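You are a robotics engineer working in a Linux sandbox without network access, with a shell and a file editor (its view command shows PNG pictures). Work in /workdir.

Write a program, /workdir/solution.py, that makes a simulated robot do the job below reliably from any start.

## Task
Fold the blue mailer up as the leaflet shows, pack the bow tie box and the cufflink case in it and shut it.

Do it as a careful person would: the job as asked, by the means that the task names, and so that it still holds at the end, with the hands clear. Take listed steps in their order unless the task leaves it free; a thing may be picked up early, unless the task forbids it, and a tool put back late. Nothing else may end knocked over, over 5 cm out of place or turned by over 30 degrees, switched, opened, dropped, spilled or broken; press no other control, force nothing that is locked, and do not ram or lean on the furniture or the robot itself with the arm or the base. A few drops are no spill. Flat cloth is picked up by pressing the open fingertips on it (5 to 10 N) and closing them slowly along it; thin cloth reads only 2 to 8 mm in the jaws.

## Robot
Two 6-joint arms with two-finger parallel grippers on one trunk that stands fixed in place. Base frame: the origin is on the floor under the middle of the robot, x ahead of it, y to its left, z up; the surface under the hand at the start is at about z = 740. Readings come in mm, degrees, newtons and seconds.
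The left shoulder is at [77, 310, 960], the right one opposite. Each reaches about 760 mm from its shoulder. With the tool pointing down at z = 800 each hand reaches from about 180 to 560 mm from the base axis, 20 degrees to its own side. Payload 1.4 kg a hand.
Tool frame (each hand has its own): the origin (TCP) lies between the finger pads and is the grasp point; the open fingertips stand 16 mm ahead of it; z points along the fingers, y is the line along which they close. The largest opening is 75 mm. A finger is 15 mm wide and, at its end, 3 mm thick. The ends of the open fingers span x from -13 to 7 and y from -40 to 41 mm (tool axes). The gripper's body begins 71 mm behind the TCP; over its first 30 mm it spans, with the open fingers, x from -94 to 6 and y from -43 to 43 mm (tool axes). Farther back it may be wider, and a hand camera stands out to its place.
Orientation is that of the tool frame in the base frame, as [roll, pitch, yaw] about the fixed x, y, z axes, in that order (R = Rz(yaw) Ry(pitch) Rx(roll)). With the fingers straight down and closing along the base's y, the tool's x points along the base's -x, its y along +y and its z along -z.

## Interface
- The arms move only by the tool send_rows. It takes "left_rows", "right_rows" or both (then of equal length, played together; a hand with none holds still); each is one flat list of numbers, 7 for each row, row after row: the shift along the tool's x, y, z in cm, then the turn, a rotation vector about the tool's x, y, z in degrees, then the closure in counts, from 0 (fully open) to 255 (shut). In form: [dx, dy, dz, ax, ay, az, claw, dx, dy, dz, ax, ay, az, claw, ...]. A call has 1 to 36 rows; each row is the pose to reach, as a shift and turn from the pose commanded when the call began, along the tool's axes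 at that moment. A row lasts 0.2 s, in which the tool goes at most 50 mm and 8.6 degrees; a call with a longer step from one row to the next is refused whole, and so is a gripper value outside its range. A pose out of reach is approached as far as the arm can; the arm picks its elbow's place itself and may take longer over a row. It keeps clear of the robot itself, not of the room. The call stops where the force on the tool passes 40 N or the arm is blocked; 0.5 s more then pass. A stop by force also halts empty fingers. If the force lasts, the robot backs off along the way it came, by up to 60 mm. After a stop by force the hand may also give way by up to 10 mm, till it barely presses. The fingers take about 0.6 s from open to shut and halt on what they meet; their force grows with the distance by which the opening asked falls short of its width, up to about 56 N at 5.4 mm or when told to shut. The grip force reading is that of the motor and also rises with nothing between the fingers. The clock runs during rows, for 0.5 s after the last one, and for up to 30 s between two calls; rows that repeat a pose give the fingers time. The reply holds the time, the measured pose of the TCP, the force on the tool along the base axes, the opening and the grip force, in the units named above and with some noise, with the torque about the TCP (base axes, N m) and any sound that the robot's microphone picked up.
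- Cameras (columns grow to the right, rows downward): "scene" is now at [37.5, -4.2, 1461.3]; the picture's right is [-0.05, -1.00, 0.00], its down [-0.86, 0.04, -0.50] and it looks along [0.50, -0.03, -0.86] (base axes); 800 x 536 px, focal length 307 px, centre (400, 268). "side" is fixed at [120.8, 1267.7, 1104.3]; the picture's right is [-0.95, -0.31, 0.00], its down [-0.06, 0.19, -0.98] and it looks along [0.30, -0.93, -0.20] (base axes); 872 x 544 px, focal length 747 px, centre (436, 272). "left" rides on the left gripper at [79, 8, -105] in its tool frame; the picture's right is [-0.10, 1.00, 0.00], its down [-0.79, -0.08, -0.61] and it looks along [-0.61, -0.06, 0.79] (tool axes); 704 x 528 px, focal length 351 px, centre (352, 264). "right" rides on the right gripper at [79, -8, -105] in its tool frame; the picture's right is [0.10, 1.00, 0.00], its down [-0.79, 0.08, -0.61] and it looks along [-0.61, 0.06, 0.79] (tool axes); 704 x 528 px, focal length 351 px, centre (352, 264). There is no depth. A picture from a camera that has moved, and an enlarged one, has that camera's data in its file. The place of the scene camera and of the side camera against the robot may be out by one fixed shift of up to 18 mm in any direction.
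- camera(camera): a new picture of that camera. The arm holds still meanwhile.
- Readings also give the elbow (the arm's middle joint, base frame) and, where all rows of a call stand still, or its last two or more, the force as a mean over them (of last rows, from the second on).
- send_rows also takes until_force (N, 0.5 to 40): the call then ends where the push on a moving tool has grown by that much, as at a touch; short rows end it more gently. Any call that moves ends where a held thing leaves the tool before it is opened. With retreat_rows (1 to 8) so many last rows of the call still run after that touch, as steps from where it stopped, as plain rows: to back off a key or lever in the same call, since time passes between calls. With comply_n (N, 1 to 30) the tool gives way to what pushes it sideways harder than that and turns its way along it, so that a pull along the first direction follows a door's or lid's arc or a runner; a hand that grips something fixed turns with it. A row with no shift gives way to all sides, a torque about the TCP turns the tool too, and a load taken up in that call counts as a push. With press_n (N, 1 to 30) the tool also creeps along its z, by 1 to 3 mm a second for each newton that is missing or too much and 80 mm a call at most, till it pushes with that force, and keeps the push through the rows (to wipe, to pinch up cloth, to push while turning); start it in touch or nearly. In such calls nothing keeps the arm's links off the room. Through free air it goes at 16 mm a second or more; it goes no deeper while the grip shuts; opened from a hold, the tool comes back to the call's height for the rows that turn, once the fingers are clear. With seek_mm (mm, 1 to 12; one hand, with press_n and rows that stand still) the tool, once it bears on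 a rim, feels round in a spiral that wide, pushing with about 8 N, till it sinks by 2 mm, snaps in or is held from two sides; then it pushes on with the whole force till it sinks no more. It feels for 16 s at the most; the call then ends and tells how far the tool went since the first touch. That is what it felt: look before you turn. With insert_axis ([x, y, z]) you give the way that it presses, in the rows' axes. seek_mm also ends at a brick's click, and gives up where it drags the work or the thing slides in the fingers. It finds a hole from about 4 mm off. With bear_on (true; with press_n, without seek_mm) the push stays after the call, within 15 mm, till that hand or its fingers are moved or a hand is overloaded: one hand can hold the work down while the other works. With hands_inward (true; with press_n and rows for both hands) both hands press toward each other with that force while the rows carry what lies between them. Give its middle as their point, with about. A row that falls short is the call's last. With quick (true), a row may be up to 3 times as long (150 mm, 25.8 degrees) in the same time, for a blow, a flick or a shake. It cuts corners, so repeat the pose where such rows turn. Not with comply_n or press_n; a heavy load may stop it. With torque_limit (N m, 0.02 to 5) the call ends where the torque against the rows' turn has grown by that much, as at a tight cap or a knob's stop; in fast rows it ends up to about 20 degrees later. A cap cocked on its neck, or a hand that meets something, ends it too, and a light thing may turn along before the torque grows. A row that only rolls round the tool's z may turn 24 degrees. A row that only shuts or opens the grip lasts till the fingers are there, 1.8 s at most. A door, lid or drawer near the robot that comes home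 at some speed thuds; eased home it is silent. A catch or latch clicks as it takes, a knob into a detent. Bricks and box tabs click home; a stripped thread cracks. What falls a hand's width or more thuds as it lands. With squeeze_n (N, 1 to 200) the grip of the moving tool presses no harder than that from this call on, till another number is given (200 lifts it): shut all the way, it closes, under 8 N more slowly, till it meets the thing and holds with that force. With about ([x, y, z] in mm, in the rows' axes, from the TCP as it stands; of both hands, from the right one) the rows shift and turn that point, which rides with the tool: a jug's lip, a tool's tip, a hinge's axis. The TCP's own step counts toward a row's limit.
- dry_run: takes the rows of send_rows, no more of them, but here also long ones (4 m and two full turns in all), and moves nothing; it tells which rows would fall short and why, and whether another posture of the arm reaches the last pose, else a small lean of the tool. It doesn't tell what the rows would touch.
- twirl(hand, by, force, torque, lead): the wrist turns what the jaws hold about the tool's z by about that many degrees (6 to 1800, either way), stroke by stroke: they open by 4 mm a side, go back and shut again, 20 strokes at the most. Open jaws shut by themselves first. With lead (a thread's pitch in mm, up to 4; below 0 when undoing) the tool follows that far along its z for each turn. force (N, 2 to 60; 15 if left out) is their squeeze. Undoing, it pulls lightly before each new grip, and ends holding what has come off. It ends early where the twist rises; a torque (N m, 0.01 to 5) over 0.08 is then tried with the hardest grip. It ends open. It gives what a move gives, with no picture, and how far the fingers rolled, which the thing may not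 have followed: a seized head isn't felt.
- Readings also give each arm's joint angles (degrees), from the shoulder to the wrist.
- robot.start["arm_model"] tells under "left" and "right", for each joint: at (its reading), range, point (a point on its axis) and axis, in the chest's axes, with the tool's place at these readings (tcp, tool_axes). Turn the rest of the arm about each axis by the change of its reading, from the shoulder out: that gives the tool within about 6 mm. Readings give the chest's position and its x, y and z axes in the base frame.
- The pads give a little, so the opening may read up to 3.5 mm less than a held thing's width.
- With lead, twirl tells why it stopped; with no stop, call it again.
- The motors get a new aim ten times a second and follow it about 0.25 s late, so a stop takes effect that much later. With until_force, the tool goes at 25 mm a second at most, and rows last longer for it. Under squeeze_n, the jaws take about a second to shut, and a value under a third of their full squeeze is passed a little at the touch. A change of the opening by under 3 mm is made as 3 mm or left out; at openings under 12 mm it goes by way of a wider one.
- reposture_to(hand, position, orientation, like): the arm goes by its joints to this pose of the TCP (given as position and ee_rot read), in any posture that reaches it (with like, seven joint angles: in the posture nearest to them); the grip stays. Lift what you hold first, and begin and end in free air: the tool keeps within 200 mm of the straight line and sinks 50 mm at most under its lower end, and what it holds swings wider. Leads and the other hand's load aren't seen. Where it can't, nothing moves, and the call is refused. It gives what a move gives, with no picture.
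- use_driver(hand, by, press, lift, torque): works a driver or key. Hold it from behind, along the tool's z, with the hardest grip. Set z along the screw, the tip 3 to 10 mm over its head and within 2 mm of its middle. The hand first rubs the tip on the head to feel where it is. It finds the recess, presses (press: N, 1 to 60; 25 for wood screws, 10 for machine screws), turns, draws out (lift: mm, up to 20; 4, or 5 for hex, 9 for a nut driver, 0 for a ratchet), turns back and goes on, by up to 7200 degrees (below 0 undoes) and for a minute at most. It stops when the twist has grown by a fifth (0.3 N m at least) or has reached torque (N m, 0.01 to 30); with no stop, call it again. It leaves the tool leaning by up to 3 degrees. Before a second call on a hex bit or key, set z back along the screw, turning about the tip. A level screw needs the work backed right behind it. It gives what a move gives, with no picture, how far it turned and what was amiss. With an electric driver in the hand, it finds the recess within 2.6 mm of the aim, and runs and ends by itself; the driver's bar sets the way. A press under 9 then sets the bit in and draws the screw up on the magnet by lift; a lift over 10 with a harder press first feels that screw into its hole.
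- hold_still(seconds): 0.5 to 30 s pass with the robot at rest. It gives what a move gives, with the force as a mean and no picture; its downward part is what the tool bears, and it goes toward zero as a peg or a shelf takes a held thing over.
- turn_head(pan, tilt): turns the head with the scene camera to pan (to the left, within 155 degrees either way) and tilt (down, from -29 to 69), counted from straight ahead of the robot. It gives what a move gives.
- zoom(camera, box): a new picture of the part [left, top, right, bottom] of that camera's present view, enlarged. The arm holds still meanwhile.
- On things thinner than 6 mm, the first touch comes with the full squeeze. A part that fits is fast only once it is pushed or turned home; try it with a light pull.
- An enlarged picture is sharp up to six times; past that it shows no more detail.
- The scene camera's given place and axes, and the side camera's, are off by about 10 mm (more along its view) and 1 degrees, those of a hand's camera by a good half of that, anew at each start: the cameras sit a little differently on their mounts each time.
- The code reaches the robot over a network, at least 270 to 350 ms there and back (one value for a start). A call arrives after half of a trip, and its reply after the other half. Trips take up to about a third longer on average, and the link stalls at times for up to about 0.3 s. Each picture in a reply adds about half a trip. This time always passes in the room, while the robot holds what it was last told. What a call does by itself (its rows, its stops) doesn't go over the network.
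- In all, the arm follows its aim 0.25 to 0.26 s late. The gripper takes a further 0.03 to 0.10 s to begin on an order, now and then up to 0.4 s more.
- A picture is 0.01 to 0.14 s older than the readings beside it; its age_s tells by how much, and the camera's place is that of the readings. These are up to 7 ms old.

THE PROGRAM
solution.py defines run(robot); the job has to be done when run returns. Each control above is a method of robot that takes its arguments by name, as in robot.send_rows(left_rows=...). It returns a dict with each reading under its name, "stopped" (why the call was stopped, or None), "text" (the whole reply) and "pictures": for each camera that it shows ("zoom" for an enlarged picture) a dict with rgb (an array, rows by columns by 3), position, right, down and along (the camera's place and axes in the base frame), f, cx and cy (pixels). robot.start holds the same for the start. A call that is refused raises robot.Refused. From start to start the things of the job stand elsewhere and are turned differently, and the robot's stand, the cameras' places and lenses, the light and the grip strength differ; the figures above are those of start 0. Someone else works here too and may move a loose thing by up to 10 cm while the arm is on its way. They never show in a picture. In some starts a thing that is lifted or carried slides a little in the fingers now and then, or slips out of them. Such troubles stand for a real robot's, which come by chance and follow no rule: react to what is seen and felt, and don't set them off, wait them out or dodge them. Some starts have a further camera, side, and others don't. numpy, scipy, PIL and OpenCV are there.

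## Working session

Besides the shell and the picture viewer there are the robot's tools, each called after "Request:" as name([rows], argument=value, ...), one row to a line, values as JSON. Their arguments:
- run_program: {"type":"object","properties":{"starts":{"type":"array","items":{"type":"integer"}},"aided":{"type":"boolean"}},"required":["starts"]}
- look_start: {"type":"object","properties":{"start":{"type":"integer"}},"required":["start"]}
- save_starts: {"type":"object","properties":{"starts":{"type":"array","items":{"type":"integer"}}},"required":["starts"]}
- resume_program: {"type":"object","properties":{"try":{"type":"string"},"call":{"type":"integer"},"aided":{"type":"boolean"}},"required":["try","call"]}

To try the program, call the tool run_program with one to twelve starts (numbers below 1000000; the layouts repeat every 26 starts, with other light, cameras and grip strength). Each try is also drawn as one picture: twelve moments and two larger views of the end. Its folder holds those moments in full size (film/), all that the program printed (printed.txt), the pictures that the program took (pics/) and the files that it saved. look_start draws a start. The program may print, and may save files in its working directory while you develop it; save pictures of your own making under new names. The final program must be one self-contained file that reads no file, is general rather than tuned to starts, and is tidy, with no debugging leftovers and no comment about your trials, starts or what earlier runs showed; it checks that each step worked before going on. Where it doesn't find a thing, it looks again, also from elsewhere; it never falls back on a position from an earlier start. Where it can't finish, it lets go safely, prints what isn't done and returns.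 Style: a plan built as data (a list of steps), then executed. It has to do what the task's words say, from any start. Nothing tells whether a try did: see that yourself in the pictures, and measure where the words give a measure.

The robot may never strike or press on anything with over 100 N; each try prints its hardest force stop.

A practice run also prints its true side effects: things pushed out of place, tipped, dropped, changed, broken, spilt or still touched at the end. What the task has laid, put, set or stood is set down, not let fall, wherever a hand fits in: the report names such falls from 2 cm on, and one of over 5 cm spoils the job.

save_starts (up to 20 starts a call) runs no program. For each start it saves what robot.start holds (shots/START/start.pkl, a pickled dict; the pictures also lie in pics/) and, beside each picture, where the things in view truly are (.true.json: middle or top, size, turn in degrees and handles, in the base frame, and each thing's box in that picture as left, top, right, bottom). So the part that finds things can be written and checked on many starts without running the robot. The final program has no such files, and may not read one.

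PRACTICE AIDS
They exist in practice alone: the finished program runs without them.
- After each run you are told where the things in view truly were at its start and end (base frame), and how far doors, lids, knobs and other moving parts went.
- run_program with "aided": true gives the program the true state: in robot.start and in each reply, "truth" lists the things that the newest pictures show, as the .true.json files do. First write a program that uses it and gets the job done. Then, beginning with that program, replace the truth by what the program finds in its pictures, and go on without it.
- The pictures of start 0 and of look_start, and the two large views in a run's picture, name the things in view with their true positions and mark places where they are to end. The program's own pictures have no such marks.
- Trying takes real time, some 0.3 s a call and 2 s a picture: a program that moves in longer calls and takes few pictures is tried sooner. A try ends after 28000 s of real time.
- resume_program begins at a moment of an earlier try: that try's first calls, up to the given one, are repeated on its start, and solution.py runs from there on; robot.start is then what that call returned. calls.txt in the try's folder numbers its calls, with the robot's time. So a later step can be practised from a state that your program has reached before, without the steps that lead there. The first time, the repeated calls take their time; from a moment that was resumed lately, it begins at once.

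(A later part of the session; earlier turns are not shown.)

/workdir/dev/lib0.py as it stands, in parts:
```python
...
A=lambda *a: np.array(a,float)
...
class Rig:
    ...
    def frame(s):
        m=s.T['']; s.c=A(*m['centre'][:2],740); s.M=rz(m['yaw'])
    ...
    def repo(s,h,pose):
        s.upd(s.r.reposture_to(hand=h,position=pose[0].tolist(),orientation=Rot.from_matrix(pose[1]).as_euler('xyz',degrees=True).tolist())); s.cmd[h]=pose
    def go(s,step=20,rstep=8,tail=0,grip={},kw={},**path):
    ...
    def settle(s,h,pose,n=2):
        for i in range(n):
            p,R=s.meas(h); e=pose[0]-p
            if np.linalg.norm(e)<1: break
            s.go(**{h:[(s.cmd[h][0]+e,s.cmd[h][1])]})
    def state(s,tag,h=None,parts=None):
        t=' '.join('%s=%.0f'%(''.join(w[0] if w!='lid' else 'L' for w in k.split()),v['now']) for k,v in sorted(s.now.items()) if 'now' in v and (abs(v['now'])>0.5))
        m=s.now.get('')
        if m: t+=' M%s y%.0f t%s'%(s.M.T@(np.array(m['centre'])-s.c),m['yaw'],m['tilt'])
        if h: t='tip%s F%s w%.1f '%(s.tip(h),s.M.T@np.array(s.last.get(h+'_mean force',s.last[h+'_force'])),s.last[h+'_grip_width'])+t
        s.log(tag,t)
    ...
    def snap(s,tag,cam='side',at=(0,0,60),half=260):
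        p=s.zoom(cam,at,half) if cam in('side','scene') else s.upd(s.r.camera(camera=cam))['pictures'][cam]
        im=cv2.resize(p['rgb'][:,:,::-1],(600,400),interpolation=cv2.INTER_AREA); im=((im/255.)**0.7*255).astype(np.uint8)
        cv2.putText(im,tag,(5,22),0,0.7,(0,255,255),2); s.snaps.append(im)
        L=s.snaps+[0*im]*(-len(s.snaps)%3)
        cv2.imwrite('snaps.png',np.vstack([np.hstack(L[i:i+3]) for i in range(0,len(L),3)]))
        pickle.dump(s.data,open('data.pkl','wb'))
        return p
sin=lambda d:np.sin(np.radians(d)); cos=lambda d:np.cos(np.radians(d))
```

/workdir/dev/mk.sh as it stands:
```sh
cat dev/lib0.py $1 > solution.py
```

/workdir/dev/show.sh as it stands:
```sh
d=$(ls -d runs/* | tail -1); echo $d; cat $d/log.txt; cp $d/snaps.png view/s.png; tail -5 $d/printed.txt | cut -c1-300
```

Request:
run_program(starts=[1], aided=true)

```text
start 1: the program ran to its end; ended at 86 s after 43 calls; force stops 0; side effects: gift mailer back is still touched; picture: runs/012_start1/film.png
truly, at the start (base frame, mm): blue mailer middle [417.0, -130.0, 741.0], turned -12.0 degrees; bow tie box middle [495.0, 308.0, 749.0], turned -13.0 degrees; blue mailer inside top [417.0, -126.0, 743.0], turned -12.0 degrees; cufflink case middle [450.0, -498.0, 751.0], turned -16.0 degrees; blue mailer left front ear middle [279.0, -194.0, 741.0], turned to -0.0 degrees (shut 90.0, open 0.0); blue mailer front wall middle [398.0, -220.0, 741.0], turned to 0.0 degrees (shut 90.0, open 0.0); blue mailer left outer wall middle [287.0, -103.0, 741.0], turned to -0.0 degrees (shut 90.0, open 0.0); blue mailer left wall top middle [251.0, -95.0, 741.0], turned to -0.0 degrees (shut 90.0, open 0.0); blue mailer left inner wall middle [216.0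, -88.0, 741.0], turned to -0.0 degrees (shut 90.0, open 0.0); blue mailer right front ear middle [517.0, -243.0, 741.0], turned to -0.0 degrees (shut 90.0, open 0.0); blue mailer left back ear middle [316.0, -16.0, 741.0], turned to 0.0 degrees (shut 90.0, open 0.0); blue mailer back wall middle [435.0, -39.0, 741.0], turned to -0.0 degrees (shut 90.0, open 0.0); blue mailer right outer wall middle [546.0, -156.0, 741.0], turned to -0.0 degrees (shut 90.0, open 0.0); blue mailer right wall top middle [582.0, -164.0, 741.0], turned to 0.0 degrees (shut 90.0, open 0.0); blue mailer right back ear middle [554.0, -65.0, 741.0], turned to 0.0 degrees (shut 90.0, open 0.0); blue mailer right inner wall middle [617.0, -171.0, 741.0], turned to 0.0 degrees (shut 90.0, open 0.0)
truly, at the end (base frame, mm): blue mailer middle [415.0, -124.0, 742.0], turned -14.0 degrees; bow tie box middle [495.0, 308.0, 749.0], turned -13.0 degrees; blue mailer inside top [416.0, -120.0, 743.0], turned -14.0 degrees; cufflink case middle [450.0, -498.0, 751.0], turned -16.0 degrees; blue mailer back wall middle [438.0, -34.0, 741.0], turned to -0.0 degrees (shut 90.0, open 0.0); blue mailer front wall middle [393.0, -213.0, 742.0], turned to 1.1 degrees (shut 90.0, open 0.0); blue mailer lid middle [460.0, 54.0, 741.0], turned to 0.0 degrees (shut 90.0, open 0.0); blue mailer left front ear middle [275.0, -183.0, 742.0], turned to 0.0 degrees (shut 90.0, open 0.0); blue mailer right back ear middle [555.0, -65.0, 742.0], turned to 0.1 degrees (shut 90.0, open 0.0); blue mailer left back ear middle [320.0, -6.0, 742.0], turned to 0.0 degrees (shut 90.0, open 0.0); blue mailer right lid wing middle [568.0, 28.0, 742.0], turned to 0.1 degrees (shut 90.0, open 0.0); blue mailer left lid wing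 middle [351.0, 82.0, 742.0], turned to 0.1 degrees (shut 90.0, open 0.0); blue mailer right outer wall middle [543.0, -156.0, 742.0], turned to 0.4 degrees (shut 90.0, open 0.0); blue mailer left outer wall middle [287.0, -91.0, 742.0], turned to 0.3 degrees (shut 90.0, open 0.0); blue mailer right front ear middle [511.0, -241.0, 742.0], turned to 0.0 degrees (shut 90.0, open 0.0); blue mailer tuck flap middle [481.0, 139.0, 742.0], turned to -0.0 degrees (shut 90.0, open 0.0)
truly, parts that move: blue mailer left front ear turns from 90 (shut) to 0 (open) degrees: -0 at the start, -0 to -0 on the way, 0 at the end; blue mailer front wall turns from 90 (shut) to 0 (open) degrees: 0 at the start, 0 to 1.3 on the way, 1.1 at the end; blue mailer left outer wall turns from 90 (shut) to 0 (open) degrees: -0 at the start, -0 to 0.5 on the way, 0.3 at the end; blue mailer left wall top turns from 90 (shut) to 0 (open) degrees: -0 at the start, -0 to -0 on the way, -0 at the end; blue mailer left inner wall turns from 90 (shut) to 0 (open) degrees: -0 at the start, -0 to -0 on the way, -0 at the end; blue mailer right front ear turns from 90 (shut) to 0 (open) degrees: -0 at the start, -0 to -0 on the way, 0 at the end; blue mailer left back ear turns from 90 (shut) to 0 (open) degrees: 0 at the start, 0 to 0 on the way, 0 at the end; blue mailer back wall turns from 90 (shut) to 0 (open) degrees: -0 at the start, -0 to 3.9 on the way, -0 at the end
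```

```bash
cd /workdir; sh dev/show.sh
```

```text
runs/012_start1
hold tip[-2.1 74.4 -0.1] F[-5.1 -0.1 26.6] w74.7  M[0. 0. 2.] y-12 t0
c10 push tip[ -39.  -122.5    0.7] F[-3.1 -7.3  0.2] w0.0  M[-1.2  0.8  2. ] y-12 t0
   up tip[ -32.8 -101.1   19.5] F[-0.6 -0.8 -1.6] w0.0 fw=1 M[-1.2  0.8  2. ] y-12 t0
c25 push tip[ -38.1 -124.2    0.4] F[-1.3 -6.5  0.6] w0.0  M[-0.2  1.   2. ] y-12 t0
   up tip[ -39.3 -122.5   12.1] F[-0.3 -6.2 -2.8] w0.0 bw=3 fw=1 M[-0.4  2.   5. ] y-13 t3
p5 push tip[-35.3 -82.4   7.2] F[-4.2 -8.1  0.9] w75.0 fw=1 M[0. 0. 2.] y-13 t1
   up tip[-35.4 -81.5  19. ] F[-0.7 -5.7 -2.6] w75.0 bw=4 fw=1 row=1 M[0. 0. 6.] y-13 t4
p20 push tip[-38.2 -86.6  14.7] F[-2.5 -6.4  0.5] w75.0 fw=1 M[0. 0. 2.] y-13 t0
   up tip[-37.9 -85.8  25.7] F[-0.4 -4.9 -2.8] w75.0 bw=3 fw=1 row=1 M[0. 0. 5.] y-13 t3
p35 push tip[-35.7 -92.6  23.5] F[-1.3 -7.1  0.8] w75.0 fw=1 M[0. 0. 2.] y-13 t0
   up tip[-35.8 -91.8  33.2] F[ 0.5 -5.6 -2.9] w75.0 bw=3 fw=1 M[-0.2  1.   4. ] y-13 t3
x0 push tip[ -38.3 -126.6    3.6] F[-3.1 -9.1  0.5] w0.0 bw=1 fw=1 M[-1.2  0.7  2. ] y-13 t1
   up tip[ -38.7 -125.2   13.5] F[ 0.  -7.3 -2.9] w0.0 bw=3 fw=1 row=1 M[-1.4  1.7  5. ] y-14 t3
k20 push tip[ -34.3 -110.4    5.9] F[-1.1 -4.3  1.6] w0.0  M[0. 0. 2.] y-14 t0
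   up tip[-28.4 -98.2  20.8] F[-0.1 -1.4 -2.3] w0.0  M[0. 0. 2.] y-14 t0
c40 push tip[ -35.4 -125.8    0.8] F[ 2.  -8.7  0.9] w0.0  M[-0.2  1.   2. ] y-14 t0
   up tip[ -36.1 -124.    11.8] F[ 0.7 -7.2 -2.9] w0.0 bw=3 fw=1 M[-0.2  1.   4. ] y-14 t3
```

View /workdir/view/s.png

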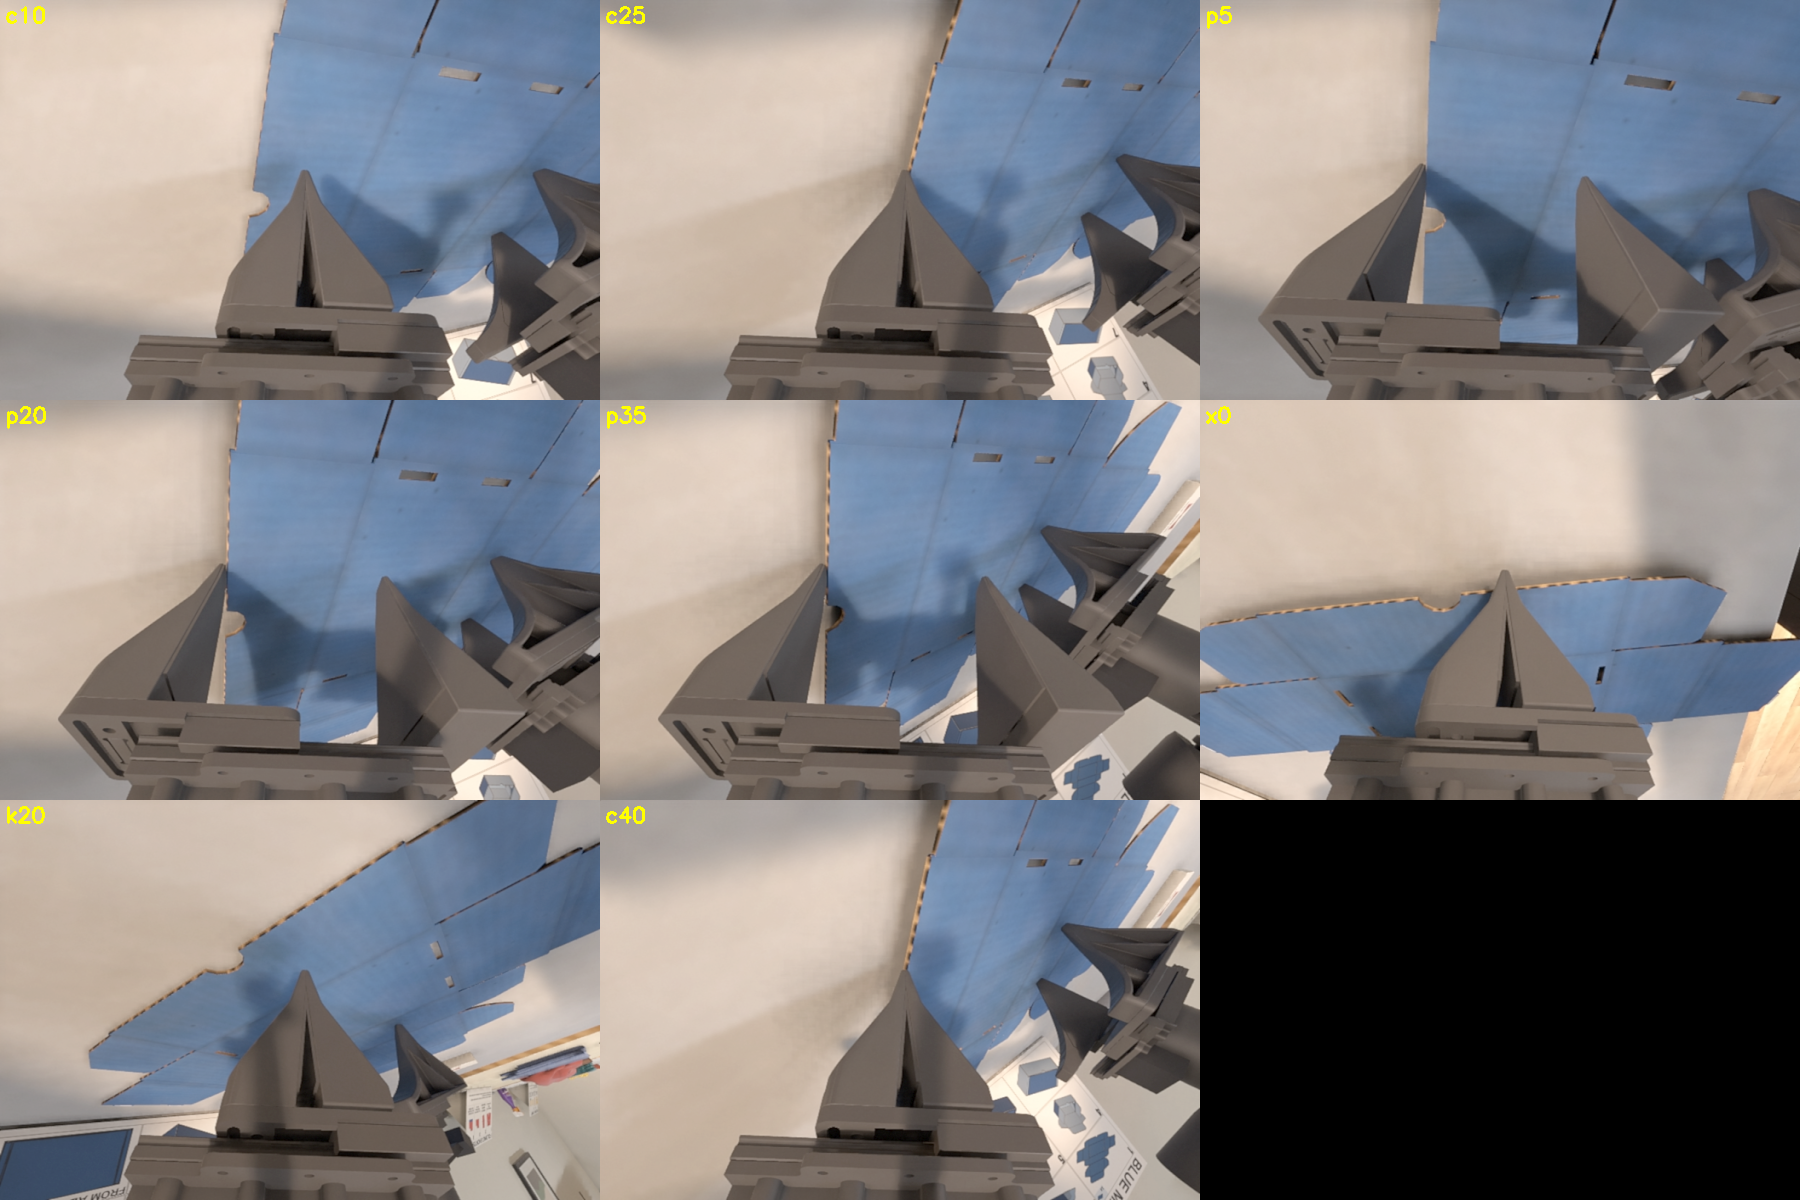

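```bash
cd /workdir
python3 - <<'E'
s=open('/workdir/dev/lib0.py').read()
s+='''
def hold(g,h,u,v,z,x,f=26,first=False):
    if first: g.repo(h,g.P((u,v,70),z,x))
    H=g.P((u,v,2),z,x)
    g.go(**{h:[g.P((u,v,40),z,x)]},grip={h:255},step=40); g.go(**{h:[H,g.F(h,H,(0,0,-f))]},step=15,tail=1); g.state('hold',h)
def scoop(g,h,hinge,out,L,x,top,t=30,f=8,first=False):
    hinge=A(*hinge,1.5); out=A(*out,0); up=A(0,0,1); z=-out*sin(t)-up*cos(t)
    P=lambda r,a,dz=0: g.P(hinge+r*(out*cos(a)+up*sin(a))+up*dz,z,x)
    if first: g.repo(h,P(L+20,0,60))
    g.go(**{h:[P(L+18,0,20)]},grip={h:255},step=30,tail=1)
    F=lambda p,f:g.F(h,p,f)
    path=[P(L+18,0,4),F(P(L+14,0),-2*up),F(P(L,0),-3*out-3*up),F(P(L,0),-(f+2)*out-1.5*up)]
    g.go(**{h:path},step=8,tail=1); g.state('push',h)
    for lo,hi in ((0,20),(25,45),(50,top)):
        g.go(**{h:[F(P(L,a),-(f+2-4*a/70)*(out*cos(a)+up*sin(a))+3*(up*cos(a)-out*sin(a))) for a in range(lo,hi+1,5)]},step=6); g.state('lift %d'%hi,h)
    g.go(**{h:[P(L+18,top),P(L+25,top-25)]},step=15,tail=1); g.state('rel',h)
'''
open('/workdir/dev/lib0.py','w').write(s)
E
cat > dev/e1.py <<'E'
def run(robot):
    g=Rig(robot); g.frame()
    hold(g,'right',-20,185,(0.2,.45,-1),(-1,-.5,0),first=True)
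    scoop(g,'left',(-20,240.6),(0,1),61,(-1,0,0),70,first=True)
    g.snap('tuck','left')
    g.go(right=[g.P((-20,185,40),(0.2,.45,-1),(-1,-.5,0))],step=30)
    g.frame()
    hold(g,'right',-10,-35,(0.0,.6,-1),(-1,0,0),f=20)
    b=g.T['tuck flap']['now']; lean=25
    def G(al,be,back=0):
        d=A(0,cos(al),sin(al)); e=A(0,cos(be),sin(be))
        z=-e*cos(lean)+A(sin(lean),0,0)
        return g.P(A(-45,59,1.5)+181.6*d+25*e-z*back,z,(-1,0,0))
    g.go(left=[G(0,b,60)],grip={'left':150},step=20); g.go(left=[G(0,b)],step=10,tail=1); g.settle('left',G(0,b),1)
    g.snap('grip','left')
    g.go(left=[g.cmd['left']],grip={'left':255},tail=3); g.state('grip','left')
    for lo,hi in ((0,30),(35,60),(65,90),(95,120)):
        g.go(left=[G(a,max(a+5,b+a*.45)) for a in range(lo,hi+1,5)],step=20,tail=1); g.state('swing %d'%hi,'left')
    g.snap('over','scene',(0,50,100),330)
    g.go(left=[G(a,a) for a in range(120,89,-5)],step=20,tail=1); g.state('back','left')
    g.go(left=[g.cmd['left']],grip={'left':120},tail=3); g.state('open','left')
    g.snap('open','scene',(0,50,100),330)
E
sh dev/mk.sh dev/e1.py
```

```text
(no output)
```

Request:
run_program(starts=[1], aided=true)

```text
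start 1: the program ran to its end; ended at 43 s after 27 calls; force stops 1, the hardest at 43 N; side effects: gift mailer is still touched; bow tie box is still touched; picture: runs/013_start1/film.png
truly, at the start (base frame, mm): blue mailer middle [417.0, -130.0, 741.0], turned -12.0 degrees; bow tie box middle [495.0, 308.0, 749.0], turned -13.0 degrees; blue mailer inside top [417.0, -126.0, 743.0], turned -12.0 degrees; cufflink case middle [450.0, -498.0, 751.0], turned -16.0 degrees; blue mailer left front ear middle [279.0, -194.0, 741.0], turned to -0.0 degrees (shut 90.0, open 0.0); blue mailer front wall middle [398.0, -220.0, 741.0], turned to 0.0 degrees (shut 90.0, open 0.0); blue mailer left outer wall middle [287.0, -103.0, 741.0], turned to -0.0 degrees (shut 90.0, open 0.0); blue mailer left wall top middle [251.0, -95.0, 741.0], turned to -0.0 degrees (shut 90.0, open 0.0); blue mailer left inner wall middle [216.0, -88.0, 741.0], turned to -0.0 degrees (shut 90.0, open 0.0); blue mailer right front ear middle [517.0, -243.0, 741.0], turned to -0.0 degrees (shut 90.0, open 0.0); blue mailer left back ear middle [316.0, -16.0, 741.0], turned to 0.0 degrees (shut 90.0, open 0.0); blue mailer back wall middle [435.0, -39.0, 741.0], turned to -0.0 degrees (shut 90.0, open 0.0); blue mailer right outer wall middle [546.0, -156.0, 741.0], turned to -0.0 degrees (shut 90.0, open 0.0); blue mailer right wall top middle [582.0, -164.0, 741.0], turned to 0.0 degrees (shut 90.0, open 0.0); blue mailer right back ear middle [554.0, -65.0, 741.0], turned to 0.0 degrees (shut 90.0, open 0.0); blue mailer right inner wall middle [617.0, -171.0, 741.0], turned to 0.0 degrees (shut 90.0, open 0.0)
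truly, at the end (base frame, mm): blue mailer middle [414.0, -134.0, 741.0], turned -11.0 degrees; bow tie box middle [506.0, 309.0, 749.0], turned -12.0 degrees; blue mailer inside top [414.0, -130.0, 743.0], turned -11.0 degrees; cufflink case middle [450.0, -498.0, 751.0], turned -16.0 degrees; blue mailer front wall middle [396.0, -225.0, 742.0], turned to 0.0 degrees (shut 90.0, open 0.0); blue mailer tuck flap middle [465.0, 131.0, 742.0], turned to 0.1 degrees (shut 90.0, open 0.0); blue mailer left front ear middle [277.0, -201.0, 742.0], turned to 0.0 degrees (shut 90.0, open 0.0); blue mailer left outer wall middle [284.0, -109.0, 741.0], turned to -0.0 degrees (shut 90.0, open 0.0); blue mailer right front ear middle [515.0, -247.0, 742.0], turned to 0.0 degrees (shut 90.0, open 0.0); blue mailer back wall middle [431.0, -43.0, 741.0], turned to -0.0 degrees (shut 90.0, open 0.0); blue mailer right outer wall middle [543.0, -159.0, 742.0], turned to 0.0 degrees (shut 90.0, open 0.0); blue mailer lid middle [449.0, 46.0, 741.0], turned to -0.0 degrees (shut 90.0, open 0.0); blue mailer left wall top middle [248.0, -102.0, 741.0], turned to 0.0 degrees (shut 90.0, open 0.0); blue mailer left lid wing middle [339.0, 67.0, 742.0], turned to 0.1 degrees (shut 90.0, open 0.0); blue mailer left back ear middle [312.0, -22.0, 742.0], turned to 0.0 degrees (shut 90.0, open 0.0); blue mailer right wall top middle [579.0, -166.0, 742.0], turned to -0.0 degrees (shut 90.0, open 0.0)
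truly, parts that move: blue mailer left front ear turns from 90 (shut) to 0 (open) degrees: -0 at the start, -0 to -0 on the way, 0 at the end; blue mailer front wall turns from 90 (shut) to 0 (open) degrees: 0 at the start, 0 to 0 on the way, 0 at the end; blue mailer left outer wall turns from 90 (shut) to 0 (open) degrees: -0 at the start, -0 to -0 on the way, -0 at the end; blue mailer left wall top turns from 90 (shut) to 0 (open) degrees: -0 at the start, -0 to -0 on the way, 0 at the end; blue mailer left inner wall turns from 90 (shut) to 0 (open) degrees: -0 at the start, -0 to -0 on the way, 0 at the end; blue mailer right front ear turns from 90 (shut) to 0 (open) degrees: -0 at the start, -0 to -0 on the way, 0 at the end; blue mailer left back ear turns from 90 (shut) to 0 (open) degrees: 0 at the start, 0 to 0 on the way, 0 at the end; blue mailer back wall turns from 90 (shut) to 0 (open) degrees: -0 at the start, -0 to -0 on the way, -0 at the end
```

```bash
cd /workdir; sh dev/show.sh
```

```text
runs/013_start1
hold tip[-25.6 182.8  -1.6] F[-2.1 -2.7 27.6] w0.0  M[0. 0. 2.] y-12 t0
push tip[-19.2 296.6   2.9] F[5.1 8.4 2.1] w0.0  M[0. 0. 2.] y-12 t0
lift 20 tip[-30.5 269.3  17.6] F[ 4.6  0.1 -2.5] w0.0  M[0. 0. 2.] y-12 t0
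lift 45 tip[-28.5 261.5  33.7] F[ 5.7  1.4 -0.7] w0.0  M[0. 0. 2.] y-12 t0
lift 70 tip[-28.7 248.8  43.4] F[ 0.8  0.5 -0.9] w0.0  M[0. 0. 2.] y-12 t0
rel tip[-19.5 298.3  68. ] F[-4.2 -1.6  0.4] w0.0  M[0. 0. 2.] y-12 t0
hold tip[-11.  -36.6   0.3] F[ 2.3 -0.8 16.6] w0.0  M[0. 0. 1.] y-11 t0
   !! IK left [-13.1  80.9 113.2 -98.3   0.9  84.1]
   !! left hand out of reach, approached as far as the arm can: row 9 (row 9: joint 5 at its end (1 is at the shoulder); short by 4.0 mm and 2.0 degrees)
   !! IK left [ -11.5   82.   112.3 -102.2    2.5   87.9]
   !! left hand out of reach, approached as far as the arm can: row 1 (row 1: joint 5 at its end (1 is at the shoulder); short by 8.0 mm and 0.0 degrees)
   !! IK left [  -1.3   85.5  108.7 -103.8   12.7   89.6]
   !! stops so far: 1, the hardest at 43 N
   !! stopped in row 2 (left hand): the force on the tool passed its limit at 43 N (the readings are from after the stop); the commanded pose is now the measured one
   !! IK left [   5.6   94.6  101.2 -105.6   19.6   89.7]
   !! stops so far: 1, the hardest at 43 N
grip tip[-51.3 317.9  60.2] F[-2.3 -0.4  3.4] w0.0  M[0.8 1.2 1. ] y-11 t0
   !! IK left [   3.8   90.6  105.1 -102.5   17.8   86.5]
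   !! left hand out of reach, approached as far as the arm can: row 1 (row 1: joint 5 at its end (1 is at the shoulder); short by 16.0 mm and 1.0 degrees)
   !! stops so far: 1, the hardest at 43 N
swing 30 tip[-51.1 318.   60.2] F[-1.8 -0.9  3.2] w0.0  M[0.8 1.2 1. ] y-11 t0
   !! left hand out of reach, approached as far as the arm can: row 1 (row 1: joint 5 at its end (1 is at the shoulder); short by 19.0 mm and 5.0 degrees)
   !! stops so far: 1, the hardest at 43 N
swing 60 tip[-50.9 318.   60.1] F[-1.4 -0.3  3.4] w0.0  M[0.8 1.2 1. ] y-11 t0
   !! left hand out of reach, approached as far as the arm can: row 1 (row 1: joint 5 at its end (1 is at the shoulder); short by 20.0 mm and 5.0 degrees)
   !! stops so far: 1, the hardest at 43 N
swing 90 tip[-50.6 317.8  60. ] F[-2.4 -1.2  3.9] w0.0  M[0.8 1.2 1. ] y-11 t0
   !! IK left None
   !! left hand out of reach, approached as far as the arm can: row 1 (row 1: joint 5 at its end (1 is at the shoulder); short by 19.0 mm and 5.0 degrees)
   !! stops so far: 1, the hardest at 43 N
swing 120 tip[-50.4 317.9  59.9] F[-0.8  0.1  3.1] w0.0  M[0.8 1.2 1. ] y-11 t0
   !! IK left None
   !! left hand out of reach, approached as far as the arm can: row 1 (row 1: joint 5 at its end (1 is at the shoulder); short by 4.0 mm and 5.0 degrees)
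   !! stops so far: 1, the hardest at 43 N
back tip[-50.1 318.   59.9] F[-1.3  0.   2.1] w0.0  M[0.8 1.2 1. ] y-11 t0
   !! stops so far: 1, the hardest at 43 N
open tip[-49.9 318.1  59.8] F[-1.6 -0.3  2.8] w40.0  M[0.8 1.2 1. ] y-11 t0
```

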